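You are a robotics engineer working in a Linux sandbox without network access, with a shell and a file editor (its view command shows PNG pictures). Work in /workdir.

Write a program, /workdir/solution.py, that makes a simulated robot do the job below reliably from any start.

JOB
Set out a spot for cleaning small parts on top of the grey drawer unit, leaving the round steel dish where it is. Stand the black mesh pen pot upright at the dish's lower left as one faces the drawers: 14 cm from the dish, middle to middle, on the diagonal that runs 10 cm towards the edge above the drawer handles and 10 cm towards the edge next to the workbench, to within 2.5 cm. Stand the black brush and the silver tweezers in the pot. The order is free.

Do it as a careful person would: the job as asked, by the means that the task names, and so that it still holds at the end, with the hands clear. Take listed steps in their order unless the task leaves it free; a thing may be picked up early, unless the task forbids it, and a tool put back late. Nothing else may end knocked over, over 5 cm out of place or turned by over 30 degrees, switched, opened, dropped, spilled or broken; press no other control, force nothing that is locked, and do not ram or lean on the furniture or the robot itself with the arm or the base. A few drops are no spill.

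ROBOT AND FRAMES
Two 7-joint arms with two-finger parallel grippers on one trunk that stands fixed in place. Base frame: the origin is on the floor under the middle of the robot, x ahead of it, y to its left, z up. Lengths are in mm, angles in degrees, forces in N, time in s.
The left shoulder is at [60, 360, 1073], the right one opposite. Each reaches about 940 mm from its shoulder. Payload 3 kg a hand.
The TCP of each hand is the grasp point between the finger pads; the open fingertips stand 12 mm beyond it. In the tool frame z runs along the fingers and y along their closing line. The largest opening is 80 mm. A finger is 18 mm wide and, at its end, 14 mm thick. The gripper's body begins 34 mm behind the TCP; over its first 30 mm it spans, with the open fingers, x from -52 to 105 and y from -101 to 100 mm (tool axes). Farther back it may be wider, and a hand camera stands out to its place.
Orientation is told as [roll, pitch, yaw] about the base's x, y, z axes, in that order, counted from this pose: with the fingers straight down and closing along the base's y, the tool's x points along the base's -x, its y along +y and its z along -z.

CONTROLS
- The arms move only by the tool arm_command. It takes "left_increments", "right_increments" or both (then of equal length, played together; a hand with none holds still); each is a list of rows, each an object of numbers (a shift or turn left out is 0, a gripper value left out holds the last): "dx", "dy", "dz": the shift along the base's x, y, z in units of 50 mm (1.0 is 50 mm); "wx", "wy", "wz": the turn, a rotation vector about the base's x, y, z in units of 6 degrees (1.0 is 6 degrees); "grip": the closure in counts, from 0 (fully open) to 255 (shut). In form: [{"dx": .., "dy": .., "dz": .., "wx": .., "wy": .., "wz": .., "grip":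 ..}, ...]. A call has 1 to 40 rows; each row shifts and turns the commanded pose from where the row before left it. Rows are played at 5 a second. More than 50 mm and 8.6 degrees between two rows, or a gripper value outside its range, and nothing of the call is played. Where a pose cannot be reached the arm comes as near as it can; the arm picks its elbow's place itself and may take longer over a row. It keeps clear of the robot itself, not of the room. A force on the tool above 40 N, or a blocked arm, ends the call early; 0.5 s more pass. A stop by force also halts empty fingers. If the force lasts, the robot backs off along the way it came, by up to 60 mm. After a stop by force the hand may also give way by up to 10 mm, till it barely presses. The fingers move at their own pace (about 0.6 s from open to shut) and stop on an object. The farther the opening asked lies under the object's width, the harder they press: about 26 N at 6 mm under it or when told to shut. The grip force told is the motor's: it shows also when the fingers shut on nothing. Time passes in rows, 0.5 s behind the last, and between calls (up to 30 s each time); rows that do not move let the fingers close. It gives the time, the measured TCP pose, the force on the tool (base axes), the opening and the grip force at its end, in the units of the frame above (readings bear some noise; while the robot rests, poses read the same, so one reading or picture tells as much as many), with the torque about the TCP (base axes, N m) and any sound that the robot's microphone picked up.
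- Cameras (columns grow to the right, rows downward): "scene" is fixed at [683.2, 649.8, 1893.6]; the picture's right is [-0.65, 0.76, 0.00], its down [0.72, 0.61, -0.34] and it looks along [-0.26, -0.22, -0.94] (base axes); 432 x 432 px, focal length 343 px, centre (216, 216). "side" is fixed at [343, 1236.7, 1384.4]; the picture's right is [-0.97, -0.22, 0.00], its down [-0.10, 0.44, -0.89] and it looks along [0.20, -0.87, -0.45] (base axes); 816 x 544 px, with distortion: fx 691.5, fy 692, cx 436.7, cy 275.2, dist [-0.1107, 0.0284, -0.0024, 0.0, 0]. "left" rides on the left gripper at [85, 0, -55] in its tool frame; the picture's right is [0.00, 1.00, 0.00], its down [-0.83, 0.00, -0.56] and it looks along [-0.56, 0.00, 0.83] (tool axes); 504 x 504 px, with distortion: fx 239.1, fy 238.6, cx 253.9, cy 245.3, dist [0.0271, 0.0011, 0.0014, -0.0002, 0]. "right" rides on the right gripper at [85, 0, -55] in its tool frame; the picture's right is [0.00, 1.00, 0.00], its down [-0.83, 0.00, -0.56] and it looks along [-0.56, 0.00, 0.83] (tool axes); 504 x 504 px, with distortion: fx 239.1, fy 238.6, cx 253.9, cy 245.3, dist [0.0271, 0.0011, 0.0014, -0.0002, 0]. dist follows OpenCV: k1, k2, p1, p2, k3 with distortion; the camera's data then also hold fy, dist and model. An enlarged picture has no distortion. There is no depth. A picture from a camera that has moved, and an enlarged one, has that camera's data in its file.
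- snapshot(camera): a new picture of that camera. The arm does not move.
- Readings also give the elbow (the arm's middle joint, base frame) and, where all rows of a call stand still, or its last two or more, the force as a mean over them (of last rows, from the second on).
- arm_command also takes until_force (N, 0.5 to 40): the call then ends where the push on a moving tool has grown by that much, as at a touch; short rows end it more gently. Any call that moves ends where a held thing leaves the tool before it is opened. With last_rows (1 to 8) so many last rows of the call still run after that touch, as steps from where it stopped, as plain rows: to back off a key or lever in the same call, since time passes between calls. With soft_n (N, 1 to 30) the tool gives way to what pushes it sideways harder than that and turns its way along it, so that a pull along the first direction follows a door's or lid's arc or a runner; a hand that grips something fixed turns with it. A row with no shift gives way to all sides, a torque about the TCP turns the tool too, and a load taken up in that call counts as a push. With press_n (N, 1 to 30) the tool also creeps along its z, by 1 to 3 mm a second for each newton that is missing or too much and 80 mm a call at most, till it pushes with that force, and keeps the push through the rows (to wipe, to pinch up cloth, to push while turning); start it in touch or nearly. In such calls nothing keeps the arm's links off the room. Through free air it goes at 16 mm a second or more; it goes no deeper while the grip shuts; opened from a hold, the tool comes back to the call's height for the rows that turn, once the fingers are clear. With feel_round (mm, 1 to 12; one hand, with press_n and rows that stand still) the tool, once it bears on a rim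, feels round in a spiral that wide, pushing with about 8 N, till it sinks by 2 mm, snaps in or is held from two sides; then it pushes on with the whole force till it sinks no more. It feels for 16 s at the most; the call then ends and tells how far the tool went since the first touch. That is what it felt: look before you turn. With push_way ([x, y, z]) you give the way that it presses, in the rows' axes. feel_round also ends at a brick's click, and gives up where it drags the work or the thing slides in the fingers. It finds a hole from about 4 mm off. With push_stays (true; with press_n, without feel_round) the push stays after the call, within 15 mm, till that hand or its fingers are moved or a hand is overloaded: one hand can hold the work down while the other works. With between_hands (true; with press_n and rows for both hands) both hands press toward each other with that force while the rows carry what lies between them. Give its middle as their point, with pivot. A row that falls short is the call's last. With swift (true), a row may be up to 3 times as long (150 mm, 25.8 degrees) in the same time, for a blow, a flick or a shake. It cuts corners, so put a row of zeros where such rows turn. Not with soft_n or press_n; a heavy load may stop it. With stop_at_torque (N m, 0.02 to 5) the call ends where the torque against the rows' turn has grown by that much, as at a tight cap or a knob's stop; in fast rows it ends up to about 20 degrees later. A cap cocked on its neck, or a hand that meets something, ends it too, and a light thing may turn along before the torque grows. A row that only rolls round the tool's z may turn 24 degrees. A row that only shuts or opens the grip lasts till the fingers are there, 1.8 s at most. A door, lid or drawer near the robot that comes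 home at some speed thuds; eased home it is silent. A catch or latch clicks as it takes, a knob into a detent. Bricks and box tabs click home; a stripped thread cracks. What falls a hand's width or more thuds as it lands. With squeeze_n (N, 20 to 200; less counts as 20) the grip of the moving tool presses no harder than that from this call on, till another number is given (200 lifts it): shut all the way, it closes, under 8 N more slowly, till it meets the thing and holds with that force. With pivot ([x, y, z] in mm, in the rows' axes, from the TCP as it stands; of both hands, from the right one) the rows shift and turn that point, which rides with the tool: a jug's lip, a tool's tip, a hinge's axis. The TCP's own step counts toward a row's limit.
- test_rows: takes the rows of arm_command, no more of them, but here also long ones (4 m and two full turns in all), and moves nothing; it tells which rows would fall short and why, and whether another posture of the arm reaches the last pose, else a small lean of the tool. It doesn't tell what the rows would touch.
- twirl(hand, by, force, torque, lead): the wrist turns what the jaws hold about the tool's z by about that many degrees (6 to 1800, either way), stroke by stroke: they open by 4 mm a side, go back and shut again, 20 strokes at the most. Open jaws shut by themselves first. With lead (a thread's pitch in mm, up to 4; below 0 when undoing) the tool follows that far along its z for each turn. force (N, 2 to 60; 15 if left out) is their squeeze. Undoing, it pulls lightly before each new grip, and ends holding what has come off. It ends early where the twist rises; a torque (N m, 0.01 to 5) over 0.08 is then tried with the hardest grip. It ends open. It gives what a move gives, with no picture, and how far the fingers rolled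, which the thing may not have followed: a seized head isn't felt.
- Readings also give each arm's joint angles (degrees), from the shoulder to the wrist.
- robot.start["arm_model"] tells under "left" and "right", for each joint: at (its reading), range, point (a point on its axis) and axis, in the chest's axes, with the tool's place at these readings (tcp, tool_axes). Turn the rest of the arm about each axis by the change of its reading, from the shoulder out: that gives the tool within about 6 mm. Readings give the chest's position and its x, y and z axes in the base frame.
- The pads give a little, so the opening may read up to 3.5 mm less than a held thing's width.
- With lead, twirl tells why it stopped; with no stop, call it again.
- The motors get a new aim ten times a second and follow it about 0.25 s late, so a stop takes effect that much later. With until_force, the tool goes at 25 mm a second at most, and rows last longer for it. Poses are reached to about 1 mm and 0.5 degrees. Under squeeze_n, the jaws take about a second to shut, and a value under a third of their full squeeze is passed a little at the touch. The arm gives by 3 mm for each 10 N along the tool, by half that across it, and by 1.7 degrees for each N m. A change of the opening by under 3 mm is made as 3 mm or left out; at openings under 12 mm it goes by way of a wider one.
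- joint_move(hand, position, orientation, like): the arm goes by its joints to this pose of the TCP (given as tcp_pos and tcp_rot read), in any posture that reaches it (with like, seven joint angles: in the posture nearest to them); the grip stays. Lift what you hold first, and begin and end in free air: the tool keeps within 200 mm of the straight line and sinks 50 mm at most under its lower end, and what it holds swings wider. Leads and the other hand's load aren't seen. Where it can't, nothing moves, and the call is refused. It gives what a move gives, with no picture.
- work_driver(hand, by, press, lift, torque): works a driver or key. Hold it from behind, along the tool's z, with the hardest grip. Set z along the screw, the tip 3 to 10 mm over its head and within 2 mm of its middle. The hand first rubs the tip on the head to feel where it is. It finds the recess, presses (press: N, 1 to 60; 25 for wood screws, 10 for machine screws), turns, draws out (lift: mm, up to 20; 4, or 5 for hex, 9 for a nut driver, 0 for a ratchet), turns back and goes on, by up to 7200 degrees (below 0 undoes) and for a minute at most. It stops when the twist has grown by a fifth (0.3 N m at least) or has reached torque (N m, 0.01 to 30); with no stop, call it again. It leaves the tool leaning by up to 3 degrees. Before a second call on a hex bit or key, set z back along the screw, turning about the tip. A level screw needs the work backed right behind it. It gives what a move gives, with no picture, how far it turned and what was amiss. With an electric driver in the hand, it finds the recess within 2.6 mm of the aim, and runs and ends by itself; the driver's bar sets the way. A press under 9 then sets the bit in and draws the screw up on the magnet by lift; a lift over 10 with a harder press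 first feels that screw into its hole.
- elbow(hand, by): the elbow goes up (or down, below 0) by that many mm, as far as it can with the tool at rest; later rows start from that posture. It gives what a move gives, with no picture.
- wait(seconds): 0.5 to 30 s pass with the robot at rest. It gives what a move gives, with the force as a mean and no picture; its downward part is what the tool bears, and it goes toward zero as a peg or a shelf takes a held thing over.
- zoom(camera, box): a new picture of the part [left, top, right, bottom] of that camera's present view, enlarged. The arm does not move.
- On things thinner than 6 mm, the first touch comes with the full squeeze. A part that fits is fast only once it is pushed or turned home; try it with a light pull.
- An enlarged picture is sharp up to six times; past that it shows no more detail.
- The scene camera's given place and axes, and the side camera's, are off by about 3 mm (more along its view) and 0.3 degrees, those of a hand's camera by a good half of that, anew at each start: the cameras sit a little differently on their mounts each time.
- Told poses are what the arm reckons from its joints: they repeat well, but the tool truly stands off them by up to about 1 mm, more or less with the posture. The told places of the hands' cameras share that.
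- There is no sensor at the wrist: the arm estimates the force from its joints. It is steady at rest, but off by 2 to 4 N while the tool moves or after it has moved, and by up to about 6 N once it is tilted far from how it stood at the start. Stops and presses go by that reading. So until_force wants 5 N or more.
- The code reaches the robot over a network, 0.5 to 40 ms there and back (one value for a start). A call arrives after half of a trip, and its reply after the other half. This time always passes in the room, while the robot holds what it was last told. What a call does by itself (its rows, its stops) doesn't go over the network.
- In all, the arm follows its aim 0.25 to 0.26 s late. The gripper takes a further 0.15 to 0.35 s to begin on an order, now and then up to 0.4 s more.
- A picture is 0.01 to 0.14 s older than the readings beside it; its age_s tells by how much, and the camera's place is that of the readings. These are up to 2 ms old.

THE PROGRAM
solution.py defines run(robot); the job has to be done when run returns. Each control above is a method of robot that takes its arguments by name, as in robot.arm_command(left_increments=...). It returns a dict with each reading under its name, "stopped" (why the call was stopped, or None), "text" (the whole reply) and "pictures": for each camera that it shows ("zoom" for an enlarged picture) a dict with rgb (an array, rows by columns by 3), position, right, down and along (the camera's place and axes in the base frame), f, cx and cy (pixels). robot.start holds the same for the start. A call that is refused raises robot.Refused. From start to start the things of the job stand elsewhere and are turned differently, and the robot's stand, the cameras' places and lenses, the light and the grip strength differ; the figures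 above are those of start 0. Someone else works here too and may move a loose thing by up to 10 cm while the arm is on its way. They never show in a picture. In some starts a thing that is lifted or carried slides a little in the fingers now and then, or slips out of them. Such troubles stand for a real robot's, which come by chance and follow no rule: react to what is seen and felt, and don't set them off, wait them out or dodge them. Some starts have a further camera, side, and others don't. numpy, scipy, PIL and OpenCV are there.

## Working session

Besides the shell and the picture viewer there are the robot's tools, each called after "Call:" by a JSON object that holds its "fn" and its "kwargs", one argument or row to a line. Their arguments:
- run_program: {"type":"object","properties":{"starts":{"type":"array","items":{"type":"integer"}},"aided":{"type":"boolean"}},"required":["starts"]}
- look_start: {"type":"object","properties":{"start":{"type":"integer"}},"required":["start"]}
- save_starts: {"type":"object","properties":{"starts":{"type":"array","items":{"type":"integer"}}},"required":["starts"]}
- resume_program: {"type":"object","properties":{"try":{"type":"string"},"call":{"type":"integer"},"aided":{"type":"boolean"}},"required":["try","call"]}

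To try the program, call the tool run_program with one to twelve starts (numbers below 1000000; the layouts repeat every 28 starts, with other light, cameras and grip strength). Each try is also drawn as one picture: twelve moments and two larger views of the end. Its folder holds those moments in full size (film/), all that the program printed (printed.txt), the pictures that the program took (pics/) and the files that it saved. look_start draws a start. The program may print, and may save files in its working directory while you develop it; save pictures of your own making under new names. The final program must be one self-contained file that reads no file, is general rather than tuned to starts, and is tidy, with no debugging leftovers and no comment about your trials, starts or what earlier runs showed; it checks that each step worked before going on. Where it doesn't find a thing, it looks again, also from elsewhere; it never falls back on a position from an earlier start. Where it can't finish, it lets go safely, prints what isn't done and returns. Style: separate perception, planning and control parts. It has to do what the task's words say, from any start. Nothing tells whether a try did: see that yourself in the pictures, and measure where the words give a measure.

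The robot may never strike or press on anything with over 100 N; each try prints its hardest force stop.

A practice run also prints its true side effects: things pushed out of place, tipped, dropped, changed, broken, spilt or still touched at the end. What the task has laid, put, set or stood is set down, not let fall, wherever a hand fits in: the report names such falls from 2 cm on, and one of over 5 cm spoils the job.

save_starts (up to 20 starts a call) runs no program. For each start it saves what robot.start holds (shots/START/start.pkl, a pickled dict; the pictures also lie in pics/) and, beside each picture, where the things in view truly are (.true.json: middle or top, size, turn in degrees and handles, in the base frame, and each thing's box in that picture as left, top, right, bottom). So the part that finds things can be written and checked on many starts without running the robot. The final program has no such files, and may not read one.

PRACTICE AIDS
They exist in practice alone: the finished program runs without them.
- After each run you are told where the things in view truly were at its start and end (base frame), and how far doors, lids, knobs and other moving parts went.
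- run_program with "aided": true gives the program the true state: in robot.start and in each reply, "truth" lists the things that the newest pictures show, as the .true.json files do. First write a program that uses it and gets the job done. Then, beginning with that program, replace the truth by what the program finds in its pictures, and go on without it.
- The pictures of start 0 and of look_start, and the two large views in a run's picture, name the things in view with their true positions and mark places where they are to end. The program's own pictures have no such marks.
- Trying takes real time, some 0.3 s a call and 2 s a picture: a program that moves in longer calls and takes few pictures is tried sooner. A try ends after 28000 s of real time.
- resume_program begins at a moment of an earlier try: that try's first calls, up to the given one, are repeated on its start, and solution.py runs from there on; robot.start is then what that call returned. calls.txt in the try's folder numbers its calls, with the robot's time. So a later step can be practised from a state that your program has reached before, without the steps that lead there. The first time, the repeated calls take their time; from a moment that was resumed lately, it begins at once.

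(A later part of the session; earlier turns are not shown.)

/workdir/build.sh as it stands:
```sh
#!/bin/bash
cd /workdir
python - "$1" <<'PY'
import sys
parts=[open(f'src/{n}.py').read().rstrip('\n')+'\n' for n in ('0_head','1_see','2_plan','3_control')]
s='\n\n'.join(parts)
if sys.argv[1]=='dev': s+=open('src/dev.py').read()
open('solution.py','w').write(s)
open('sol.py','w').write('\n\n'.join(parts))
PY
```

```bash
cd /workdir && cat src/2_plan.py
```

```text
# ------------------------------------------------------------------------------------------
# Planning. Costs under 1 are comfortable, and an infinite cost rules a path out.
# ------------------------------------------------------------------------------------------

PARK = {"left": make_pose([330, 380, 1180], 0), "right": make_pose([330, -380, 1180], 0)}
TRAVEL_Z, CARRY_Z = TOP_Z + 210.0, TOP_Z + 60.0
HOVER = 75.0                # height over a grip from which the hand camera first checks it
STICK_OPENINGS = (36.0, 24.0)
RIM_OPENING = 30.0
RAKE_OPENING = 50.0
TIP_GAP = 1.8               # between the fingertips and the top when gripping a lying thing
EASY_REACH = 760.0          # from a shoulder, for a hand with its fingers straight down
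DOUBTFUL = 20.0             # the cost of a path that the arm's model cannot follow
NO_LOAD = np.zeros((0, 4))


@dataclass
class Plan:
    """A way to a first pose of work (route), the poses of the work, and the posture after it."""
    side: str
    route: np.ndarray
    work: np.ndarray
    joints: np.ndarray
    cost: float
    choice: object = None


@dataclass(frozen=True)
class Pinch:
    """A grip on a lying stick, this far from its head."""
    along: float
    pitch: float
    flipped: bool = False
    opening: float = STICK_OPENINGS[0]
    tilt: float = 0.0
    aside: float = 0.0                      # the hand's offset along its closing line

    def pose(self, stick):
        yaw, spot = stick.heading + 180 * (not self.flipped), stick.head + self.along * stick.axis
        pose = lowered(make_pose(spot, yaw, self.pitch, self.tilt), self.opening)
        across = direction(yaw + 90)
        off_line = (to_base(pose, FINGERTIPS).mean(axis=0) - spot) @ across - self.aside
        return shifted(pose, stick.propped * (DISH_FLOOR_Z - TOP_Z) * UP - off_line * across)


@dataclass(frozen=True)
class Rake:
    """The open fingertips beside a lying stick, to draw it away across its length."""
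    towards: float                          # counted from the stick's heading
    behind: float
    pitch: float
    flipped: bool
    opening: float = RAKE_OPENING

    def way(self, stick):
        return direction(stick.heading + self.towards)

    def pose(self, stick):
        spot = at_height(stick.centre, TOP_Z) - self.behind * self.way(stick)
        yaw = stick.heading + self.towards + 180 * self.flipped
        return lowered(holding_pose(FINGERTIPS.mean(axis=0), spot, yaw, self.pitch), self.opening)


@dataclass(frozen=True)
class RimGrip:
    """A grip on the pot's wall from above, at this bearing from its middle."""
    around: float
    depth: float
    flipped: bool
    opening: float = RIM_OPENING

    def pose(self, pot):
        position = at_height(pot, POT.rim_z - self.depth) + POT_WALL_RADIUS * direction(self.around)
        return make_pose(position, self.around + (90 if self.flipped else -90))


def lowered(pose, opening):
    """The pose at the height where the open fingertips just clear the top."""
    corners = np.vstack([FINGERTIPS + [0, side * (opening / 2 + 14), 0] for side in (-1, 1)])
    return shifted(pose, UP * (TOP_Z + TIP_GAP - to_base(pose, corners)[:, 2].min()))


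def shortfall(value, wanted, needed):
    """A cost that is 0 from the wanted value up, 1 at the needed one and infinite below."""
    share = np.clip((wanted - value) / (wanted - needed), 0, 1)
    return np.where(value < needed, np.inf, share ** 2)


def subdivide(paths, shift, turn):
    """The poses along straight legs between waypoints, no more than a shift and a turn apart."""
    legs = []
    for start, end in zip(np.moveaxis(paths[..., :-1, :], -2, 0),
                          np.moveaxis(paths[..., 1:, :], -2, 0)):
        span = end - start
        count = max(np.linalg.norm(span[..., :3], axis=-1).max() / shift,
                    np.linalg.norm(span[..., 3:], axis=-1).max() / turn, 1)
        shares = np.linspace(0, 1, int(np.ceil(count)) + 1)[1:, None]
        legs.append(start[..., None, :] + shares * span[..., None, :])
    return np.concatenate(legs, axis=-2)


def column_distance(beside, above):
    """Distance from an upright solid, given how far points lie beside it and above it."""
    return np.where((beside > 0) & (above > 0), np.hypot(beside, above), np.maximum(beside, above))


def room_distance(world, points):
    """Distance of points from the wall behind the unit and the equipment on the bench."""
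    local = world.top.local(points)
    gear = column_distance(world.gear(local), points[..., 2] - BENCH_GEAR_Z)
    return np.minimum(local[..., 0] + TOP_HALF[0] + WALL_GAP, gear) - world.margin


def things_distance(world, points, ignore=()):
    """Distance of points from the things on the top."""
    z = points[..., 2]
    gaps = [np.full(z.shape, 1e3)]
    if world.dish is not None:
        radius = distance(points, world.dish)
        wall = np.maximum(radius - DISH.radius, DISH_FLOOR_RADIUS - radius)
        gaps.append(column_distance(wall, z - DISH.rim_z))
    if world.pot is not None and POT not in ignore:
        wall = np.abs(distance(points, world.pot) - POT_WALL_RADIUS) - 2.0
        gaps.append(column_distance(wall, z - POT.rim_z))
        gaps += [segment_distance(points, stick.head, stick.foot) - stick.kind.width / 2
                 for stick in world.standing if stick.kind not in ignore]
    for stick in world.lying:
        if stick.kind not in ignore:
            beside = segment_distance(points[..., :2], stick.head[:2], stick.foot[:2])
            gaps.append(column_distance(beside - stick.kind.width / 2,
                                        z - TOP_Z - stick.kind.height))
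    return np.min(gaps, axis=0)


def stick_load(pose, stick):
    """Balls in the tool frame that cover a stick gripped at this pose, from head to foot."""
    points = to_tool(pose, stick.points(13))
    return np.column_stack([points, np.full(len(points), stick.kind.width / 2)])


def pot_load(pose, pot):
    """Balls in the tool frame that cover the foot of the pot gripped at this pose."""
    points = to_tool(pose, ring(pot, POT.radius - 4, TOP_Z + 4, 12))
    return np.column_stack([points, np.full(len(points), 4.0)])


def way_out(stick, dish):
    """The level move that draws a stick from under the dish's flared rim."""
    offset = stick.offset_from(dish)
    gap = max(np.linalg.norm(offset), 1.0)
    return offset / gap * max(DISH.radius + stick.kind.width - gap, 0) * (not stick.propped)


def holding_pose(point, place, yaw, pitch):
    """The pose of this orientation that brings a point of the tool frame to a place."""
    pose = make_pose(place, yaw, pitch)
    return shifted(pose, -tool_axes(pose) @ point)


def settled(kind, pose, load, pot):
    """How a stick let go at this pose comes to lean across the pot, relative to the pot."""
    ends = to_base(pose, load[[0, -1], :3]) - at_height(pot, 0)
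    rest, foot = (at_height(direction(bearing(end - other / 2)) * (POT_WALL_RADIUS - 5), z)
                  for end, other, z in zip(ends, ends[::-1], (POT.rim_z, POT_FLOOR_Z)))
    return Stick(kind, foot + kind.length * (rest - foot) / np.linalg.norm(rest - foot), foot)


class Planner:
    """Chooses among candidate poses the ones that an arm reaches with the most room to spare.

    Some variety in the costs makes it choose differently after a step has failed repeatedly.
    """

    def __init__(self, world, arms, variety=0.0):
        self.world, self.arms, self.variety = world, arms, variety
        self.random = np.random.default_rng(int(100 * variety))

    def supposing(self, places):
        """A planner for the case that things stand at these places."""
        return Planner(replace(self.world, places={**self.world.places, **places}), self.arms)

    def after(self, plan):
        """A planner for the moment at which this plan has been carried out."""
        arm = replace(self.arms[plan.side], pose=plan.work[-1], joints=plan.joints)
        return Planner(self.world, {**self.arms, plan.side: arm})

    # -- rating ------------------------------------------------------------------------

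    def hand_cost(self, poses, opening, load=NO_LOAD, ignore=()):
        """How closely the hand and its load pass the room and the things, for each path."""
        balls = np.vstack([HAND_BALLS, finger_balls(opening), load])
        points = to_base(poses, balls[:, :3])
        room = (room_distance(self.world, points) - balls[:, 3]).min(axis=(-1, -2))
        things = (things_distance(self.world, points, ignore) - balls[:, 3]).min(axis=(-1, -2))
        floor = (points[..., 2] - balls[:, 3])[..., :len(HAND_BALLS)].min(axis=(-1, -2)) - TOP_Z
        return 2 * shortfall(room, 55, 8) + 2 * shortfall(things, 14, 2) + shortfall(floor, 12, 4)

    def catches_more(self, thing, poses, opening):
        """For each pose, whether fingers that shut there would catch more than the thing."""
        between = np.array(list(product((-9, 0, 9), np.linspace(-0.5, 0.5, 7) * opening, (-8, 8))))
        return things_distance(self.world, to_base(poses, between), (thing,)).min(axis=-1) < 2

    def arm_cost(self, side, poses, ignore=()):
        """How near the arm comes to its limits, the room and the other arm; its last posture."""
        arm = self.arms[side]
        other = next(state for name, state in self.arms.items() if name != side).balls()
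        other = other[other[:, 3] > 20]
        joints, axes = np.tile(arm.joints, (len(poses), 1)), tool_axes(poses)
        postures, misses, links = [], [], []
        for i in range(poses.shape[1]):
            joints, miss, centres = arm.chain.follow(joints, poses[:, i, :3], axes[:, i])
            postures.append(joints)
            misses.append(miss)
            links.append(centres[:, :MOVING_LINKS])
        postures, links = np.stack(postures, 1), np.stack(links, 1)
        low, high = arm.chain.limits.T
        slack = np.minimum(postures - low, high - postures).min(axis=(1, 2))
        reach = shortfall(slack, 20, 3) + 2 * shortfall(postures[..., 3].min(axis=1), 70, 36)
        reach = np.where(np.max(misses, axis=0) > 3, DOUBTFUL, np.minimum(reach, DOUBTFUL))
        radii = LINK_RADII[:MOVING_LINKS]
        room = np.minimum.reduce([room_distance(self.world, links), links[..., 2] - TOP_Z,
                                  things_distance(self.world, links, ignore)])
        room = (room - radii).min(axis=(1, 2))
        moving = np.concatenate([links, to_base(poses, np.array([[0, 0, -80.0]]))], axis=2)
        apart = np.linalg.norm(moving[..., None, :] - other[:, :3], axis=-1) - other[:, 3]
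        apart = (apart.min(axis=3) - np.append(radii, 110)).min(axis=(1, 2))
        travel = np.abs(np.diff(postures, axis=1)).sum(axis=(1, 2))
        closeness = 2 * shortfall(room, 60, 15) + shortfall(apart, 100, 0)
        return reach + travel / 1000 + closeness, joints

    def route_cost(self, route, opening, load, ignore):
        """The hand's cost on a route, and how badly a load would fall along it."""
        poses = subdivide(route, 20, 8)
        away = np.linalg.norm(poses[:, :3] - route[0, :3], axis=1) > 25
        poses = np.vstack([poses[away], route[-1]])
        cost = self.hand_cost(poses, opening, load, ignore)
        if len(load):
            points = to_base(poses, load[:, :3])
            middle, height = points.mean(axis=1), points[..., 2].min(axis=1) - TOP_Z
            spread = 40 + np.clip(height, 0, None) / 3
            edge = np.clip(1 - self.world.top.inset(middle) / spread, 0, 3)
            dish = np.clip(1 - (distance(middle, self.world.dish) - DISH.radius) / spread, 0, 1.5)
            cost += shortfall(height.min(), 20, 2) + (edge + dish / 2 + height / 400).sum() / 8
        return cost

    def routes(self, side, targets, loaded):
        """Ways from the present pose to the targets, turning either way round, with indices."""
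        start, shoulder = self.arms[side].pose, self.arms[side].chain.shoulder
        hub = shoulder + 480 * direction(bearing(self.world.top.centre - shoulder[:2]))
        found = []
        for index, target in enumerate(targets):
            change = wrap(target[3] - start[3])
            for turn in [change] + [change - 360 * np.sign(change)] * int(abs(change) > 30):
                end = np.array([*target[:3], start[3] + turn, *target[4:]])
                ways = []
                for height in (TRAVEL_Z, CARRY_Z)[:1 + loaded]:
                    rise, over = (shifted(p, UP * max(height - p[2], 0)) for p in (start, end))
                    ways.append([start, *np.linspace(rise, over, 4), end])
                    if height == TRAVEL_Z:
                        via = at_height(hub, (rise[2] + over[2]) / 2)
                        ways.append([start, rise, [*via, *start[3:]], [*via, *end[3:]], over, end])
                    else:
                        stops = (end[:3] - 90 * direction(end[3]), (start[:3] + end[:3]) / 2,
                                 (start[:3] + at_height(self.world.top.centre, 0)) / 2)
                        ways += [[start, rise, [*stop[:2], rise[2], end[3], *start[4:]],
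                                  [*stop[:2], *over[2:]], over, end] for stop in stops]
                if distance(start, end) < 120 and abs(turn) < 45:
                    ways.append(np.linspace(start, end, 6))
                found += [(index, np.array(way)) for way in ways]
        return np.array([i for i, _ in found]), np.array([way for _, way in found])

    def choose(self, sides, works, costs, opening, load=NO_LOAD, ignore=(), limit=DOUBTFUL,
               choices=None, batch=32):
        """Plans for the candidate works (each some poses in a row), the best first."""
        works = np.array(works, float)
        if len(works) == 0:
            return []
        dense = subdivide(np.concatenate([works[:, :1], works], axis=1), 20, 10)
        costs = costs + self.hand_cost(dense, opening, load, ignore)
        costs += self.variety * self.random.random(len(costs))
        ranked = [i for i in np.argsort(costs, kind="stable") if np.isfinite(costs[i])]
        plans = []
        for first in range(0, len(ranked), batch):
            chosen = np.array(ranked[first:first + batch])
            for side in sides:
                which, routes = self.routes(side, works[chosen, 0], len(load) > 0)
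                which = chosen[which]
                tails = works[which].copy()
                tails[..., 3] += routes[:, -1:, 3] - tails[:, :1, 3]
                paths = subdivide(np.concatenate([routes, tails], axis=1), 70, 18)
                total, joints = self.arm_cost(side, paths, ignore)
                total += costs[which]
                for i in np.argsort(total)[:24 + 12 * len(load)]:
                    if total[i] < limit:
                        cost = total[i] + self.route_cost(routes[i], opening, load, ignore)
                        plans.append(Plan(side, routes[i, 1:], tails[i], joints[i], cost,
                                          choices and choices[which[i]]))
            plans = sorted((plan for plan in plans if plan.cost < limit), key=lambda p: p.cost)
            if plans and plans[0].cost < costs[chosen[-1]] + (2.5 if len(load) else 0.8):
                break
        return plans

    def picks(self, thing, grips, costs, sequel):
        """Plans for grips on a thing, rated together with the best of what has to follow."""
        place, rated = self.world.places[thing], []
        for opening in {grip.opening for grip in grips}:
            some = [i for i, grip in enumerate(grips) if grip.opening == opening]
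            poses = np.array([grips[i].pose(place) for i in some])
            works = np.stack([shifted(poses, UP * HOVER), poses], axis=1)
            own = np.where(self.catches_more(thing, poses, opening), np.inf, np.array(costs)[some])
            rated += [plan for side in SIDES for plan in self.choose(
                [side], works, own, opening, ignore={thing} - {POT},
                choices=[grips[i] for i in some])]
        rated.sort(key=lambda plan: plan.cost)
        plans, tried = [], Counter()
        for plan in rated:
            if tried[plan.side, plan.choice] or tried[plan.side] >= 2 + 3 * (not plans):
                continue
            if plans and plan.cost > rated[0].cost + 1.5:
                break
            tried.update([plan.side, (plan.side, plan.choice)])
            following = sequel(self.after(plan), plan) if sequel else [plan]
            if following:
                plans.append((plan.cost + following[0].cost / 2, plan))
        return [plan for _, plan in sorted(plans, key=lambda pair: pair[0])]

    # -- moves -------------------------------------------------------------------------

    def park(self, side):
        spots = [[shifted(PARK[side], [dx, 0, 0])] for dx in (0, 50)]
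        return self.choose([side], spots, np.array([0, 0.5]), self.arms[side].opening, limit=np.inf)

    def look(self, spot, height=300.0):
        """Poses that give a hand camera a view of this spot from nearly above."""
        works, costs = [], []
        for yaw, pitch, back in product(np.arange(-180.0, 180, 30), (25.0, 10.0, -10.0), (0, 15)):
            slant = np.radians(25.0 - pitch + back)
            eye = at_height(spot, TOP_Z + height) + direction(yaw) * height * np.tan(slant)
            works.append([holding_pose(HAND_CAMERA, eye, yaw + 180, pitch)])
            costs.append(2 * slant)
        return self.choose(SIDES, works, np.array(costs), STICK_OPENINGS[0])

    # -- the pot -----------------------------------------------------------------------

    def pot_pick(self, target):
        """Grips on the pot's rim from which the same arm can also set it down at the target."""
        def carry(planner, plan):
            return planner.pot_carry(plan.side, pot_load(plan.work[-1], self.world.pot), target)

        depth = 8.0 if self.world.potted else 16.0
        grips = [RimGrip(around, depth, flipped)
                 for around, flipped in product(np.arange(0.0, 360, 20), (False, True))]
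        return self.picks(POT, grips, np.zeros(len(grips)), carry)

    def pot_carry(self, side, load, target):
        """Low ways for the held pot to the target, round or else over what lies between."""
        start, middle = self.arms[side].pose, load[:, :3].mean(axis=0)
        here = at_height(to_base(start, middle[None])[0], TOP_Z + 4)
        there = at_height(target, TOP_Z + 4)
        across = direction(bearing(there - here) + 90)
        paths, costs = [], []
        for turn, lift, aside in product(np.arange(-150.0, 151, 30), (12.0, 28.0, 42.0),
                                         (0, -60, 60, -120, 120, -180, 180)):
            via = (here + there) / 2 + aside * across
            if aside and self.world.top.inset(via) < POT.radius + 10:
                continue
            spots = [(here + UP * lift, 0), (via + UP * lift, turn / 2),
                     (there + UP * lift, turn), (there, turn)]
            paths.append([start] + [holding_pose(middle, spot, start[3] + by, 0)
                                    for spot, by in spots])
            costs.append(abs(turn) / 300 + abs(aside) / 300 + (lift - 12) / 15)
        paths = np.array(paths)
        total, joints = self.arm_cost(side, subdivide(paths, 60, 15), (POT,))
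        total += costs + self.hand_cost(subdivide(paths[:, 1:], 15, 8), 0.0, load, (POT,))
        return [Plan(side, paths[i, 1:4], paths[i, 3:], joints[i], total[i])
                for i in np.argsort(total)[:6] if total[i] < DOUBTFUL]

    def spare_spot(self):
        """A free spot near the pot where it is out of the way."""
        world = self.world
        spots = world.top.base(list(product(range(-100, 221, 20), range(-180, 181, 20))))
        gaps = [distance(spots[:, None], stick.points()).min(axis=1) for stick in world.lying]
        room = np.min(gaps + [distance(spots, world.dish) + 60], axis=0)
        return spots[np.argmax(np.minimum(room, 200) - distance(spots, world.pot) / 10)]

    # -- the sticks --------------------------------------------------------------------

    def head_pick(self, kind):
        """Slanted grips on a stick's head, from which the same hand can stand it in the pot."""
        def insert(planner, plan):
            return planner.insertions(plan.side, kind,
                                      stick_load(plan.work[-1], self.world.places[kind]))

        if self.world.places[kind].propped:
            return []
        grips = [Pinch(kind.grip_at, pitch) for pitch in (35.0, 40.0, 30.0, 25.0)]
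        return self.picks(kind, grips, [abs(grip.pitch - 35) / 20 for grip in grips], insert)

    def any_pick(self, kind, places=None):
        """Any grips on a stick; with places, those from which it can be laid at one of them."""
        def lay(planner, plan):
            load = stick_load(plan.work[-1], self.world.places[kind])
            return planner.lay_down(plan.side, kind, load, places)

        propped = self.world.places[kind].propped
        from_end = 38.0 if propped else 14.0
        grips = [Pinch(*option) for option in product(
            np.linspace(from_end, kind.length - from_end, 5), (0.0, -15.0, 15.0, 30.0, 42.0),
            (False, True), STICK_OPENINGS)]
        if not propped:                     # by its very end, with a finger close beside it
            grips += [Pinch(along, pitch, flipped, STICK_OPENINGS[1], aside=aside)
                      for along, pitch, flipped, aside in product(
                          (4.0, kind.length - 4), (0.0, -15.0, 15.0), (False, True), (-3, 0, 3))]
        if kind is BRUSH and not propped:   # its head is tall enough for a hand leaning across it
            grips += [Pinch(kind.grip_at, pitch, flipped, STICK_OPENINGS[1], tilt)
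                      for pitch, flipped, tilt in product(
                          (0.0, -15.0, 15.0, 30.0), (False, True), (-20.0, -12.0, 12.0, 20.0))]
        off_middle = np.abs([grip.along - kind.length / 2 for grip in grips])
        costs = [abs(grip.pitch) / 100 + abs(grip.tilt) / 20 + abs(grip.aside) / 6
                 + (STICK_OPENINGS[0] - grip.opening) / 15 for grip in grips]
        costs += off_middle / 150 + (off_middle > kind.length / 2 - 10)
        return self.picks(kind, grips, costs, None if places is None else lay)

    def rake_start(self, kind):
        """Places for the fingertips from which a stick that cannot be gripped is drawn free."""
        stick = self.world.places[kind]

        def stroke(planner, plan):
            return planner.rake(plan.side, kind, plan.choice)

        ways = [way for way in (90.0, -90.0) if not stick.propped and self.rake_lengths(stick, way)]
        rakes = [Rake(*option) for option in product(
            ways, (34.0, 22.0), (0.0, -20.0, 20.0, -32.0, 32.0, -42.0, 42.0), (False, True))]
        costs = [self.hand_cost(rake.pose(stick)[None], RAKE_OPENING) + abs(rake.pitch) / 100
                 for rake in rakes]
        return self.picks(kind, rakes, costs, stroke)

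    def rake_lengths(self, stick, towards):
        """Lengths by which a stick may be drawn sideways, with the cost of where it then lies."""
        def stretch(place):
            return min(distance(place.centre, arm.chain.shoulder) for arm in self.arms.values())

        world, ignore, costs = self.world, (stick.kind,), {}
        least = min(things_distance(world, stick.points(), ignore).min() - 1, 20)
        for length in np.arange(20.0, 131, 10):
            moved = stick + length * direction(stick.heading + towards)
            if things_distance(world, moved.points(), ignore).min() < least \
                    or stretch(moved) > max(stretch(stick), EASY_REACH):
                break
            grips = np.array([Pinch(along, 0.0, flipped).pose(moved)
                              for along, flipped in product((20, 60, 100), (False, True))])
            cost = self.hand_cost(grips[:, None], STICK_OPENINGS[0], ignore=ignore).min() \
                + shortfall(world.top.inset(moved.points()).min(), 60, 0) \
                + max(stretch(moved) - EASY_REACH, 0) / 50 + abs(length - 50) / 100
            if np.isfinite(cost):
                costs[length] = float(cost)
        return costs

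    def rake(self, side, kind, rake):
        """Strokes that draw the stick from where the fingertips stand, the best first."""
        start, stick, plans = self.arms[side].pose, self.world.places[kind], []
        for length, cost in self.rake_lengths(stick, rake.towards).items():
            end = shifted(start, (length + rake.behind - 14) * rake.way(stick))
            path = subdivide(np.array([[start, end]]), 15, 8)
            strain, joints = self.arm_cost(side, path, (kind,))
            cost += strain[0] + self.hand_cost(path, RAKE_OPENING, ignore=(kind,))[0]
            if cost < DOUBTFUL:
                plans.append(Plan(side, start[None], end[None], joints[0], cost,
                                  stick + length * rake.way(stick)))
        return sorted(plans, key=lambda plan: plan.cost)

    def in_the_way(self, stick):
        """Whether the pot cannot be set at its goal, or would keep the hands from this stick."""
        if distance(stick.points(), self.world.goal).min() < POT.radius + 20:
            return True
        plans = self.supposing({POT: self.world.goal}).any_pick(stick.kind)
        return not plans or plans[0].cost > 2.5

    def handy_places(self, kind):
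        """Free places for a stick at which its head is easy to take, each with a cost."""
        world, later = self.world, self.supposing({POT: self.world.goal})
        spots = world.top.base(list(product(range(-150, 201, 50), range(-150, 151, 50))))
        sticks = [Stick.lying(kind, spot, aim) for spot, aim in product(spots, range(0, 360, 30))]
        sticks = [s for s in sticks if distance(s.points(), world.goal).min() > POT.radius + 45]
        grips = np.array([Pinch(kind.grip_at, 35.0).pose(stick) for stick in sticks])
        wrists = to_base(grips, np.array([[0, 0, -200.0]]))[:, 0]
        stretch = np.min([np.abs(distance(wrists, arm.chain.shoulder) - 480)
                          for arm in self.arms.values()], axis=0)
        tight = later.hand_cost(grips[:, None], STICK_OPENINGS[0], ignore=(kind,))
        costs = stretch / 150 + 3 * tight
        best = np.argsort(costs)[:160]
        strain = np.full(len(best), np.inf)
        for side in SIDES:
            which, routes = self.routes(side, grips[best], False)
            paths = subdivide(routes, 110, 25)
            np.minimum.at(strain, which, later.arm_cost(side, paths, (kind,))[0])
        return [(sticks[i], cost) for i, cost in zip(best, costs[best] + strain) if cost < 3]

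    def lay_down(self, side, kind, load, places):
        """Ways to lay the held stick at one of these places."""
        grip, middle = self.arms[side].pose, load[:, :3].mean(axis=0)
        rest_z = max(to_base(lowered(grip, 0.0), middle[None])[0, 2], LYING_Z)
        heading = bearing(tool_axes(grip) @ (load[-1, :3] - load[0, :3]))
        ends = np.array([holding_pose(middle, at_height(stick.centre, rest_z),
                                      grip[3] + stick.heading - heading, grip[5])
                         for stick, _ in places]).reshape(-1, 6)
        works = np.stack([shifted(ends, UP * 40), ends], axis=1)
        costs = [cost for _, cost in places] + distance(ends, grip) / 600
        return self.choose([side], works, costs, STICK_OPENINGS[0], load, (kind,))

    def insertions(self, side, kind, load):
        """Ways to slide the held stick into the pot until its foot is on the pot's floor."""
        world, foot = self.world, load[-1, :3]
        axis = (foot - load[0, :3]) / np.linalg.norm(foot - load[0, :3])
        upright = -np.degrees(np.arctan2(axis[0], axis[2]))
        spots = product((0.0, -10.0, 10.0), (0.0, -16.0, 16.0)) if world.potted else [(0.0, 0.0)]
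        works, costs = [], []
        for yaw, lean, (along, aside) in product(range(-180, 180, 15), (18.0, 10.0, 26.0), spots):
            middle = at_height(world.pot, 0) + along * direction(yaw) + aside * direction(yaw + 90)
            stops = ((5.0, POT.rim_z + 40), (5.0, POT.rim_z + 14),
                     (48 * np.tan(np.radians(lean)), POT_FLOOR_Z + 5))
            track = [middle - back * direction(yaw) + z * UP for back, z in stops]
            works.append([holding_pose(foot, point, yaw, upright + lean) for point in track])
            costs.append(abs(lean - 18) / 30 + np.hypot(along, aside) / 60)
        return self.choose([side], works, np.array(costs), kind.release, load, (kind,))
```

```bash
cd /workdir && cat src/3_control.py; cat src/dev.py src/miscal.py src/drop_test.py
```

```text
# ------------------------------------------------------------------------------------------
# Control
# ------------------------------------------------------------------------------------------

FAST, CARRY, SLOW, FEEL = (45.0, 8.0), (25.0, 6.0), (12.0, 3.0), (2.0, 1.0)    # mm, degrees a row
MAX_ROWS = 40
TOUCH_FORCES = (7.0, 11.0, 15.0)
HOLDING = (1.2, 22.0)       # shut fingers with an opening outside this range hold nothing
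PLACED = (10.0, 17.0)       # how far from its goal the pot may be left, at first and once filled
MAX_STEPS, MAX_DOUBTS, MAX_BUMPS = 32, 3, 4


class Setback(Exception):
    """A step did not work; the job goes on from a new look at the things."""


class Body:
    """The robot's arms and cameras, with their latest readings."""

    def __init__(self, robot):
        self.robot = robot
        self.reading = start = robot.start
        self.chains = {side: Chain(start["arm_model"][side], start["chest position"],
                                   start["chest axes"]) for side in SIDES}
        self.trail = []                     # the poses passed since the last grip
        self.bumps = 0                      # how often a hand has met something in free air

    def pose(self, side):
        turn = Rotation.from_euler("xyz", self.reading[side + "_tcp_rot"], degrees=True)
        return np.array([*self.reading[side + "_tcp_pos"], *turn.as_euler("ZXY", degrees=True)])

    def opening(self, side):
        return float(self.reading[side + "_opening"])

    def arms(self):
        return {side: ArmState(self.chains[side], self.pose(side),
                               np.array(self.reading[side + "_joint angles"], float),
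                               self.opening(side)) for side in SIDES}

    def path(self, side, waypoints, pace):
        """The poses from the present one through the waypoints, a row apart."""
        start, waypoints = self.pose(side), np.array(waypoints, float)
        waypoints[:, 3] -= 360 * np.round((waypoints[0, 3] - start[3]) / 360)
        corners = np.vstack([start, waypoints])
        distinct = np.abs(np.diff(corners, axis=0)).max(axis=1) > 0.05
        distinct[-1] = True
        return np.vstack([start, subdivide(corners[np.append(True, distinct)], *pace)])

    @staticmethod
    def rows(poses):
        axes = tool_axes(poses)
        turns = Rotation.from_matrix(axes[1:] @ np.swapaxes(axes[:-1], 1, 2))
        steps = np.hstack([np.diff(poses[:, :3], axis=0) / 50, turns.as_rotvec(degrees=True) / 6])
        return [dict(zip(("dx", "dy", "dz", "wx", "wy", "wz"), map(float, step))) for step in steps]

    def reaches(self, side, waypoints):
        rows = self.rows(self.path(side, waypoints, (110.0, 25.0)))
        try:
            reply = self.robot.test_rows(**{side + "_increments": rows})
        except self.robot.Refused:
            return False
        return "every row is in reach" in reply["text"]

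    def play(self, side, rows, **options):
        """Plays rows and tells why they were stopped, if they were."""
        for first in range(0, len(rows), MAX_ROWS):
            self.reading = self.robot.arm_command(
                **{side + "_increments": rows[first:first + MAX_ROWS]}, **options)
            if self.reading["stopped"]:
                return self.reading["stopped"]
        return None

    def travel(self, side, waypoints, pace, opening=None, **options):
        """Goes through the waypoints, and tells why it was stopped and how far short it is.

        From a bump it draws back a little, along the way that it came.
        """
        poses = self.path(side, waypoints, pace)
        rows = self.rows(poses)
        if opening is not None:
            rows[0]["grip"] = grip_counts(opening)
        stopped = self.play(side, rows, **options)
        offsets = poses - self.pose(side)
        offsets[:, 3] = wrap(offsets[:, 3])
        passed = np.linalg.norm(offsets, axis=1).argmin()
        if stopped and not options and "left the tool" not in stopped:
            self.bumps += 1
            way_back = poses[:max(passed, 1)][::-1][:3]
            self.play(side, self.rows(self.path(side, way_back, CARRY)))
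            passed = max(passed - 3, 0)
        self.trail += list(poses[1:passed + 1])
        return stopped, float(np.linalg.norm(offsets[-1, :3]))

    def move(self, side, waypoints, pace=FAST, opening=None):
        """Moves through free air; it is a setback if the hand does not arrive."""
        stopped, short = self.travel(side, waypoints, pace, opening)
        if stopped or short > 8:
            raise Setback(f"the {side} hand did not arrive ({stopped or 'it fell short'})")

    def rise(self, side, by, pace=CARRY):
        self.move(side, [shifted(self.pose(side), UP * by)], pace)

    def feel(self, side, target, slack=2.5, pace=FEEL):
        """Moves gently to the target or to a touch, and tells how far short it stopped.

        Friction in the joints can pass for a light touch, so an early one is tried more firmly.
        """
        for force in TOUCH_FORCES:
            stopped, short = self.travel(side, [target], pace, until_force=force)
            if not stopped or short < slack:
                break
        return short

    def grip(self, side, opening):
        """Opens or shuts the fingers, a little higher if their tips catch on the top."""
        if self.play(side, [{"grip": grip_counts(opening)}]):
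            self.play(side, [{"dz": 1.5 / 50}, {}, {"grip": grip_counts(opening)}])
        self.trail = [self.pose(side)]

    def holds(self, side):
        return HOLDING[0] < self.opening(side) < HOLDING[1]

    def retrace(self, side):
        """Goes back along the way that the hand has come since its last grip."""
        way = np.array(self.trail[::-1])
        way[:, 3] = np.unwrap(way[:, 3], period=360)
        end = way[-1].copy()
        way[:, 2] = np.maximum(way[:, 2], end[2] + 10)
        self.move(side, way, CARRY)
        self.feel(side, end)

    def snapshot(self, camera):
        return self.robot.snapshot(camera=camera)["pictures"][camera]

    def zoom(self, camera, box):
        return self.robot.zoom(camera=camera, box=[int(edge) for edge in box])["pictures"]["zoom"]


def grip_counts(opening):
    return int(round(255 * (1 - np.clip(opening / FULL_OPENING, 0, 1))))


class Job:
    """Does whatever step is still missing, looking anew before each one."""

    def __init__(self, robot):
        self.body = Body(robot)
        self.eyes = Eyes(self.body)
        self.world = None
        self.holding = None                 # the side that has a thing in its fingers
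        self.handled = None                 # the stick that last left the top, and how it may stand
        self.lost = set()
        self.alignments = 0                 # how often lining up the cameras has been tried
        self.placings = 0                   # how often the pot has been set down
        self.failures = 0                   # steps in a row that did not work
        self.doubts = Counter()             # how often in a row each thing seemed to have moved
        self.false_finds = Counter()        # how often nothing was where each thing seemed to be
        self.shifts = Counter()             # how often each thing was moved only to make room

    @property
    def planner(self):
        world = replace(self.world, margin=8.0 * self.body.bumps)
        return Planner(world, self.body.arms(), 0.5 * max(self.failures - 1, 0))

    # -- the course of the job ---------------------------------------------------------

    def run(self):
        if self.find_room():
            for remaining in range(MAX_STEPS, -1, -1):
                try:
                    self.survey()
                    step = self.next_step()
                    if step is None or not remaining or self.body.bumps >= MAX_BUMPS:
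                        break
                    step()
                    self.failures = 0
                except (Setback, self.body.robot.Refused) as setback:
                    print("Setback:", setback)
                    self.failures += 1
                    self.let_go()
        for item in self.undone():
            print("Not done:", item)

    def next_step(self):
        world, planner = self.world, self.planner
        if world.pot is None or world.dish is None:
            return None
        if not self.eyes.aligned and self.alignments < 2:
            return self.align_cameras
        tolerance = PLACED[bool(world.potted) or self.placings > 1]
        if distance(world.pot, world.goal) > tolerance:
            for stick in world.lying:
                if self.shifts[stick.kind] < 3 and planner.in_the_way(stick):
                    step = self.shifting(stick.kind)
                    if step:
                        return step
            return partial(self.move_pot, world.goal)
        for stick in world.lying if self.failures < 6 else world.lying[::-1]:
            plan = self.usable(planner.head_pick(stick.kind), 2.5 + 2 * self.shifts[stick.kind])
            if plan:
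                return partial(self.stand_in_pot, stick.kind, plan)
            step = self.shifting(stick.kind)
            if step:
                return step
            if self.shifts[POT] < 2 and planner.in_the_way(stick):
                self.shifts[POT] += 1
                return partial(self.move_pot, planner.spare_spot())
        return None

    def shifting(self, kind):
        """A step that brings a stick to a handier place, or None."""
        if self.shifts[kind] >= 6:
            return None
        places = self.planner.handy_places(kind)
        plan = self.usable(self.planner.any_pick(kind, places))
        if plan:
            return partial(self.lay_handier, kind, plan, places)
        plan = self.usable(self.planner.rake_start(kind))
        return plan and partial(self.rake_free, kind, plan)

    def undone(self):
        world = self.world
        if world is None:
            return ["the drawer unit was not found, so nothing was touched"]
        items = [f"the {thing.name} was not found"
                 for thing in (DISH, POT) if thing not in world.places]
        if not items and distance(world.pot, world.goal) > GOAL_TOLERANCE:
            items.append(f"the pot is {distance(world.pot, world.goal):.0f} mm from its place")
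        return items + [f"the {kind.name} could not be stood in the pot"
                        for kind in KINDS if kind not in world.potted]

    def usable(self, plans, limit=np.inf):
        """The best of the plans that the robot itself finds in reach."""
        for plan in plans[:10]:
            waypoints = np.vstack([plan.route, plan.work])
            if plan.cost < limit and self.body.reaches(plan.side, waypoints):
                return plan
        return None

    def need(self, plans, purpose):
        plan = self.usable(plans)
        if plan is None:
            raise Setback(f"there is no clear way to {purpose}")
        return plan

    # -- looking -----------------------------------------------------------------------

    def find_room(self):
        """Finds the top, first as the arms stand and then with the arms drawn back."""
        eyes, pictures = self.eyes, self.body.robot.start["pictures"]
        views = [eyes.view(pictures[camera]) for camera in ("scene", *SIDES)]
        self.world = eyes.find_room(views)
        if self.world is None:
            for side in SIDES:
                self.body.travel(side, [shifted(self.body.pose(side), [-80, 0, 60])], CARRY)
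        else:
            self.park()
        views = [eyes.snapshot(camera) for camera in ("scene", *SIDES)] + views
        self.world = eyes.find_room(views) or self.world
        return self.world is not None

    def park(self):
        """Draws both arms back from the top, as far as there is a way."""
        body = self.body
        for side, _ in product(SIDES, range(3)):
            if np.abs(body.pose(side) - PARK[side]).max() > 60:
                plan = self.usable(self.planner.park(side))
                if plan:
                    body.travel(side, plan.route, FAST)
                else:
                    body.travel(side, [shifted(body.pose(side), UP * 70)], CARRY)

    def survey(self):
        """Finds everything anew: from above, and what is not seen there with a hand camera."""
        eyes, world = self.eyes, self.world
        self.park()
        before, eyes.mouth = eyes.mouth, None
        missing = eyes.survey(world, self.wanted([DISH, POT]))
        filled_up = before is not None and eyes.mouth is not None \
            and changed_area(before, eyes.mouth) > 80
        sticks = self.wanted(kind for kind in (BRUSH, TWEEZERS)
                             if kind not in {*world.potted, *self.lost})
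        if self.handled and self.handled.kind not in world.places and filled_up:
            sticks[self.handled.kind] = SURE        # it was let go in the pot, where it seems to be
        missing += eyes.survey(world, sticks)
        if self.handled and self.handled.kind in missing and filled_up:
            world.potted[self.handled.kind] = self.handled
            missing.remove(self.handled.kind)
        self.handled = None
        if world.dish is not None:
            missing = [thing for thing in missing
                       if thing not in KINDS or not eyes.search_dish(world, thing)]
        for spot in product((150, -130), (-130, 130)):
            plan = missing and self.usable(self.planner.look(world.top.base(spot)))
            if plan:
                self.body.move(plan.side, plan.route)
                missing = eyes.search(plan.side, world, self.wanted(missing), world.top.base(spot))
                self.park()
        self.lost.update(missing)

    def align_cameras(self):
        """Looks at the pot with a hand camera, which shows the scene camera's error."""
        self.alignments += 1
        plan = self.need(self.planner.look(self.world.pot), "look at the pot")
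        self.body.move(plan.side, plan.route)
        self.check_place(plan.side, POT)

    def wanted(self, things):
        """The score that each thing needs: a higher one once a find of it has proved false."""
        return {thing: min(ENOUGH[thing] + 0.08 * self.false_finds[thing], SURE)
                for thing in things}

    # -- gripping and letting go -------------------------------------------------------

    def approach(self, thing, plan):
        """Closes in on a thing while the hand camera corrects the way; gives the thing's place."""
        body, world, side, grip = self.body, self.world, plan.side, plan.choice
        body.move(side, plan.route, opening=grip.opening)
        self.check_place(side, thing)
        for height in (35.0 if thing is POT or world.places[thing].propped else 22.0, 0.0):
            place = world.places[thing]
            pose = grip.pose(place)
            planner = self.planner
            if np.isinf(planner.hand_cost(pose[None], grip.opening, ignore={thing} - {POT})) \
                    or planner.catches_more(thing, pose, grip.opening):
                raise Setback(f"there is no room for the fingers at the {thing.name}")
            if height:
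                body.move(side, [shifted(pose, UP * height)], CARRY)
            elif body.feel(side, pose) > 2.5:
                raise Setback(f"the fingers met something over the {thing.name}")
            if self.doubts[thing] < MAX_DOUBTS:     # else the closest views seem to mislead
                self.check_place(side, thing)
        self.doubts[thing] = 0
        return place

    def check_place(self, side, thing):
        doubts = self.doubts[thing]
        if not self.eyes.refine(side, self.world, thing, doubts > 0) and doubts < MAX_DOUBTS:
            self.doubts[thing] += 1
            raise Setback(f"the {thing.name} is no longer where it was")

    def pick(self, thing, plan):
        """Takes hold of a thing, and gives the balls that cover it in the tool frame."""
        unconfirmed = self.doubts[thing] >= MAX_DOUBTS
        place = self.approach(thing, plan)
        self.body.grip(plan.side, 0)
        self.holding = plan.side
        self.false_finds[thing] += unconfirmed and not self.body.holds(plan.side)
        self.check_hold(thing)
        pose = self.body.pose(plan.side)
        if thing is POT:
            return pot_load(pose, place)
        draw = way_out(place, self.world.dish)
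        if draw.any():
            self.body.move(plan.side, [shifted(pose, draw + UP)], FEEL)
        return stick_load(pose, place)

    def check_hold(self, thing):
        if not self.body.holds(self.holding):
            raise Setback(f"the {thing.name} is not in the fingers")

    def release(self, opening, rise):
        side, self.holding = self.holding, None
        self.body.grip(side, max(opening, self.body.opening(side) + 8))
        self.body.travel(side, [shifted(self.body.pose(side), rise)], CARRY)

    def let_go(self):
        """After a setback, puts what is still held back where it was taken, and opens the hand."""
        if self.holding is None:
            return
        try:
            if self.body.holds(self.holding):
                self.body.retrace(self.holding)
        except (Setback, self.body.robot.Refused) as setback:
            print("Setback:", setback)
        self.release(STICK_OPENINGS[1], UP * 50)

    # -- the steps ---------------------------------------------------------------------

    def move_pot(self, target):
        body, world = self.body, self.world
        plan = self.need(self.planner.pot_pick(target), "the pot's rim")
        side, from_dish = plan.side, target - world.dish
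        load = self.pick(POT, plan)
        self.eyes.glance(world, DISH)
        target = world.dish + from_dish
        plan = self.need(self.planner.pot_carry(side, load, target), "carry the pot")
        turn = Rotation.from_euler("z", plan.work[-1, 3] - body.pose(side)[3], degrees=True)
        body.move(side, plan.route[:1], SLOW)
        body.move(side, plan.route[1:], CARRY)
        self.check_hold(POT)
        body.feel(side, shifted(plan.work[-1], -2 * UP), 5.0)      # sooner if it has slid down
        self.placings += 1
        world.places[POT] = target
        world.potted = {kind: Stick(kind, turn.apply(stick.head), turn.apply(stick.foot))
                        for kind, stick in world.potted.items()}
        self.release(RIM_OPENING - 6, UP * 70)

    def stand_in_pot(self, kind, plan):
        body, world, side = self.body, self.world, plan.side
        load = self.pick(kind, plan)
        plan = self.need(self.planner.insertions(side, kind, load), "the pot's mouth")
        self.handled = settled(kind, plan.work[-1], load, world.pot)
        body.rise(side, 25, SLOW)
        body.move(side, np.vstack([plan.route, plan.work[1]]), CARRY)
        self.check_hold(kind)
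        pot = self.eyes.rim_below(side, world)
        if pot is None:
            raise Setback("the pot is no longer where it was")
        gate, end = shifted(plan.work[1:], at_height(pot - world.pot, 0))
        world.places[POT] = pot
        body.move(side, [gate], SLOW)
        if body.feel(side, end, 8.0, (5.0, 1.0)) > 18:
            raise Setback(f"the {kind.name} met something in the pot")
        self.check_hold(kind)
        del world.places[kind]
        self.release(kind.release, UP * 20 - 50 * tool_axes(end)[:, 2])

    def lay_handier(self, kind, plan, places):
        body, side = self.body, plan.side
        load = self.pick(kind, plan)
        plans = self.planner.lay_down(side, kind, load, places)
        plan = self.need(plans, f"lay the {kind.name} down")
        body.rise(side, 25, SLOW)
        body.move(side, np.vstack([plan.route, shifted(plan.work[-1], UP * 12)]), CARRY)
        self.check_hold(kind)
        body.feel(side, plan.work[-1])
        self.shifts[kind] += 1
        self.world.places[kind] = Stick(kind, *to_base(plan.work[-1], load[[0, -1], :3]))
        self.release(STICK_OPENINGS[1], UP * 60)

    def rake_free(self, kind, plan):
        body, side = self.body, plan.side
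        self.approach(kind, plan)
        plan = self.need(self.planner.rake(side, kind, plan.choice), f"draw the {kind.name} free")
        self.shifts[kind] += 1
        self.world.places[kind] = plan.choice
        body.feel(side, plan.work[-1], pace=(5.0, 1.0))
        back = (plan.route[0] - plan.work[-1])[:3]
        body.move(side, [shifted(body.pose(side), 15 * back / np.linalg.norm(back) + UP * rise)
                         for rise in (5, 60)], SLOW)


def run(robot):
    Job(robot).run()


_LOG=open('log.txt','w')
_print=print
def print(*a):
    _print(*a,file=_LOG,flush=True)
    if str(a[0])[:1] not in ' ': _print(*a)
import pickle as _pk, time as _tm, traceback as _tb
_RECS=[]
def _rec(body,cam,zoom,pic):
    _RECS.append(dict(cam=cam,zoom=zoom,pic=pic,reading={k:v for k,v in body.reading.items() if k not in('pictures','text','truth','arm_model')}))
    print(f'  pic#{len(_RECS)-1} {cam}{" zoom" if zoom else ""}')
    return pic
_sn,_zo=Body.snapshot,Body.zoom
Body.snapshot=lambda s,c:_rec(s,c,False,_sn(s,c))
Body.zoom=lambda s,c,b:_rec(s,c,True,_zo(s,c,b))
def _fmt(p):
    if p is None: return 'None'
    if isinstance(p,Stick): return f'c={np.round(p.centre,1).tolist()} h={p.heading:.1f}'
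    if isinstance(p,Top): return f'c={np.round(p.centre,1).tolist()} h={p.heading:.1f}'
    return str(np.round(p,1).tolist())
def _wrap(name,label):
    f=globals()[name]
    def g(*a,**k):
        r=f(*a,**k); print(f'   {label(*a,**k)} {_fmt(r.place)} s={r.score:.2f}'); return r
    globals()[name]=g
_wrap('find_stick',lambda v,k,t,n,r:f'{k.name} near {np.round(n).tolist()} r{r:.0f}:')
_wrap('find_round',lambda v,c,t,n,r,*x,**y:f'{c.__name__[:-9]} near {np.round(n).tolist()} r{r:.0f}:')
_wrap('find_top',lambda v:'top:')
_ca=changed_area
def changed_area(a,b):
    r=_ca(a,b); print('   mouth change',r); return r
_play=Body.play
def _p(self,side,rows,**o):
    s=_play(self,side,rows,**o); r=self.reading
    print(f" t={r['time']:.1f} {side[0]} n={len(rows)} {'UF' if o else ''} pose={np.round(self.pose(side),1).tolist()} q={np.round(r[side+'_joint angles']).astype(int).tolist()} F={r[side+'_ft_force']} open={r[side+'_opening']}", ('STOP '+s.split(';')[0].replace('the force on the tool changed by as much as was asked','TOUCH')) if s else '', [l for l in r['text'].split('\n') if 'sound' in l or 'short' in l] or '')
    return s
Body.play=_p
_STATES=[]
def _plain(p): return (p.head.copy(),p.foot.copy()) if isinstance(p,Stick) else np.array(p)
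def _state(job):
    w=job.world
    _STATES.append(dict(top=(w.top.centre,w.top.heading),places={k.name:_plain(v) for k,v in w.places.items()},potted={k.name:_plain(v) for k,v in w.potted.items()},reading={k:v for k,v in job.body.reading.items() if k not in('pictures','text','truth','arm_model')},offset=job.eyes.offset,load=getattr(job,'_load',None)))
    return len(_STATES)-1
_pi=Job.pick
def _pick(self,*a):
    self._load=_pi(self,*a); return self._load
Job.pick=_pick
_us=Job.usable
def _u(self,plans,limit=np.inf):
    p=_us(self,plans,limit); print(f' plans S{_state(self)}',len(plans),[(q.side[0],round(float(q.cost),2)) for q in plans[:4]],'->',None if p is None else ([i for i,q in enumerate(plans) if q is p],p.choice),'cpu',round(_tm.process_time(),1)); return p
Job.usable=_u
def _step(name):
    f=getattr(Job,name)
    def g(self,*a):
        print(' STEP',name,[getattr(x,'name',None) or (np.round(x).tolist() if isinstance(x,np.ndarray) else '') for x in a]); return f(self,*a)
    setattr(Job,name,g)
for _n in ('move_pot','stand_in_pot','lay_handier','rake_free','survey','align_cameras'): _step(_n)
_run=run
def run(robot):
    try: _run(robot)
    except Exception:
        print('CRASH',_tb.format_exc()[-900:])
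    finally:
        for r in _RECS:
            r['pic']=dict(r['pic']); r['pic']['rgb']=cv2.imencode('.png',r['pic']['rgb'])[1]
        _pk.dump(dict(start={k:v for k,v in robot.start.items() if k!='pictures'},recs=_RECS,states=_STATES),open('recs.pkl','wb'))
_wrap('find_on_dish',lambda *a:f'{a[2].name} on dish:')

# dev only: an extra error of the scene camera's told place
_ERR={0:(-14,-14),1:(20,5),2:(-5,21)}
_run2=run
def run(robot):
    k=int(abs(robot.start['pictures']['scene']['position'][0])*10)%3
    e=np.array([*_ERR[k],0.]); print('extra error',e)
    def bad(p): p=dict(p); p['position']=np.array(p['position'])+e; return p
    robot.start['pictures']['scene']=bad(robot.start['pictures']['scene'])
    s,z=Body.snapshot,Body.zoom
    Body.snapshot=lambda b,c: bad(s(b,c)) if c=='scene' else s(b,c)
    Body.zoom=lambda b,c,x: bad(z(b,c,x))
    _run2(robot)

_N=Counter(); _sp=Job.stand_in_pot; _rng=np.random.default_rng(SEED)
MAX_STEPS=24
def _drop(self,kind,plan):
    if _N[kind]>=DROPS: return _sp(self,kind,plan)
    _N[kind]+=1; self.shifts[kind]=0; b,side=self.body,plan.side
    load=self.pick(kind,plan); b.rise(side,130)
    p=b.pose(side); mid=load[:,:3].mean(0); at=self.world.dish+_rng.uniform(-25,25,2)
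    e=holding_pose(mid,at_height(at,TOP_Z+55),p[3],p[5]-_rng.uniform(0,20))
    print('DROP',kind.name,(at-self.world.dish).round())
    b.travel(side,[[*e[:2],p[2]+20,*e[3:]],e],CARRY); self.release(36,UP*80)
Job.stand_in_pot=_drop
_R=run
def run(robot):
    robot.start=dict(robot.start); robot.start.setdefault('pictures',{})
    for c in ('scene','left','right'): robot.start['pictures'][c]=robot.snapshot(camera=c)['pictures'][c]
    _R(robot)
```

```bash
cd /workdir && ./build.sh dev && cat src/miscal.py >> solution.py && cat runs/023_start62/calls.txt | head -90 | cut -c1-150
```

```text
1 1.4 s test_rows
2 4.6 s arm_command
3 4.7 s test_rows
4 6.6 s arm_command
5 6.6 s snapshot
6 6.6 s snapshot
7 6.7 s snapshot
8 8.1 s zoom
9 8.5 s zoom
10 9.0 s zoom
11 9.0 s zoom
12 9.4 s zoom
13 9.7 s zoom
14 10.0 s zoom
15 10.4 s zoom
16 12.0 s zoom
17 12.7 s test_rows
18 15.4 s arm_command
19 15.4 s snapshot
20 15.4 s test_rows
21 18.0 s arm_command
22 18.0 s zoom
23 18.0 s zoom
24 18.1 s zoom
25 18.2 s zoom
26 20.7 s test_rows
27 25.1 s arm_command
28 25.1 s snapshot
29 26.4 s arm_command
30 26.4 s snapshot
31 29.4 s arm_command
32 29.5 s snapshot
33 30.9 s arm_command
34 31.6 s test_rows
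35 32.8 s arm_command
36 35.9 s arm_command
37 37.8 s arm_command
38 38.9 s arm_command
39 40.1 s arm_command
40 40.1 s test_rows
41 44.0 s arm_command
42 44.0 s zoom
43 44.1 s zoom
44 44.1 s zoom
45 44.3 s zoom
46 46.4 s test_rows
47 49.2 s arm_command
48 49.2 s snapshot
49 50.2 s arm_command
50 50.2 s snapshot
51 54.4 s arm_command
52 54.4 s snapshot
53 55.5 s arm_command
54 55.5 s zoom
55 55.8 s test_rows
56 56.5 s arm_command
57 59.0 s arm_command
58 61.0 s arm_command
59 62.1 s arm_command
60 63.2 s arm_command
61 63.2 s test_rows
62 66.8 s arm_command
63 66.8 s zoom
64 66.8 s zoom
65 66.8 s zoom
66 67.0 s zoom
67 69.8 s test_rows
68 75.8 s arm_command
69 75.8 s snapshot
70 77.5 s arm_command
71 77.5 s snapshot
72 78.1 s test_rows
73 84.4 s arm_command
74 84.4 s zoom
75 84.4 s zoom
76 84.5 s zoom
77 84.6 s zoom
78 85.2 s zoom
79 86.3 s zoom
80 88.6 s test_rows
81 94.5 s arm_command
82 94.5 s snapshot
83 96.1 s arm_command
84 96.1 s snapshot
85 99.3 s arm_command
86 99.3 s snapshot
87 100.9 s arm_command
88 101.5 s test_rows
89 102.6 s arm_command
90 107.5 s arm_command
```

Call:
{"fn": "run_program", "kwargs": {
  "starts": [62]
}}

```text
start 62: the program ran to its end; ended at 158 s after 126 calls; force stops 0; side effects: none; picture: runs/024_start62/film.png
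truly, at the start (base frame, mm): pen pot middle [492.0, -112.0, 849.0], turned 75.0 degrees; top of the drawer unit top [693.0, -141.0, 800.0], turned 135.0 degrees; antistatic brush middle [836.0, -316.0, 809.0], turned -98.0 degrees; tweezers middle [592.0, 143.0, 803.0], turned -10.0 degrees; fume extractor middle [792.0, 339.0, 890.0], turned -135.0 degrees; extractor key middle [728.0, 321.0, 828.0], slid to -0.0 (shut 0.0, open 2.0); steel parts dish middle [692.0, -187.0, 815.0], turned 135.0 degrees
truly, at the end (base frame, mm): pen pot middle [697.0, -52.0, 849.0], turned 77.0 degrees; top of the drawer unit top [693.0, -141.0, 800.0], turned 135.0 degrees; antistatic brush middle [705.0, -65.0, 866.0], turned 7.0 degrees; tweezers middle [712.0, -53.0, 860.0], turned 177.0 degrees; sponge middle [530.0, 530.0, 816.0]
truly, parts that move: extractor key slides from 0 (shut) to 2 (open) mm: -0 at the start, -0 to -0 on the way, -0 at the end; top drawer slides from 0 (shut) to 475 (open) mm: 0 at the start, 0 to 0 on the way, 0 at the end; second drawer slides from 0 (shut) to 475 (open) mm: 0 at the start, 0 to 0 on the way, 0 at the end; third drawer slides from 0 (shut) to 475 (open) mm: 0 at the start, 0 to 0 on the way, 0 at the end; extractor fan turns from 0 (shut) to 360 (open) degrees: -0 at the start, -0 to -0 on the way, -0 at the end
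extra error [-5. 21.  0.]
```

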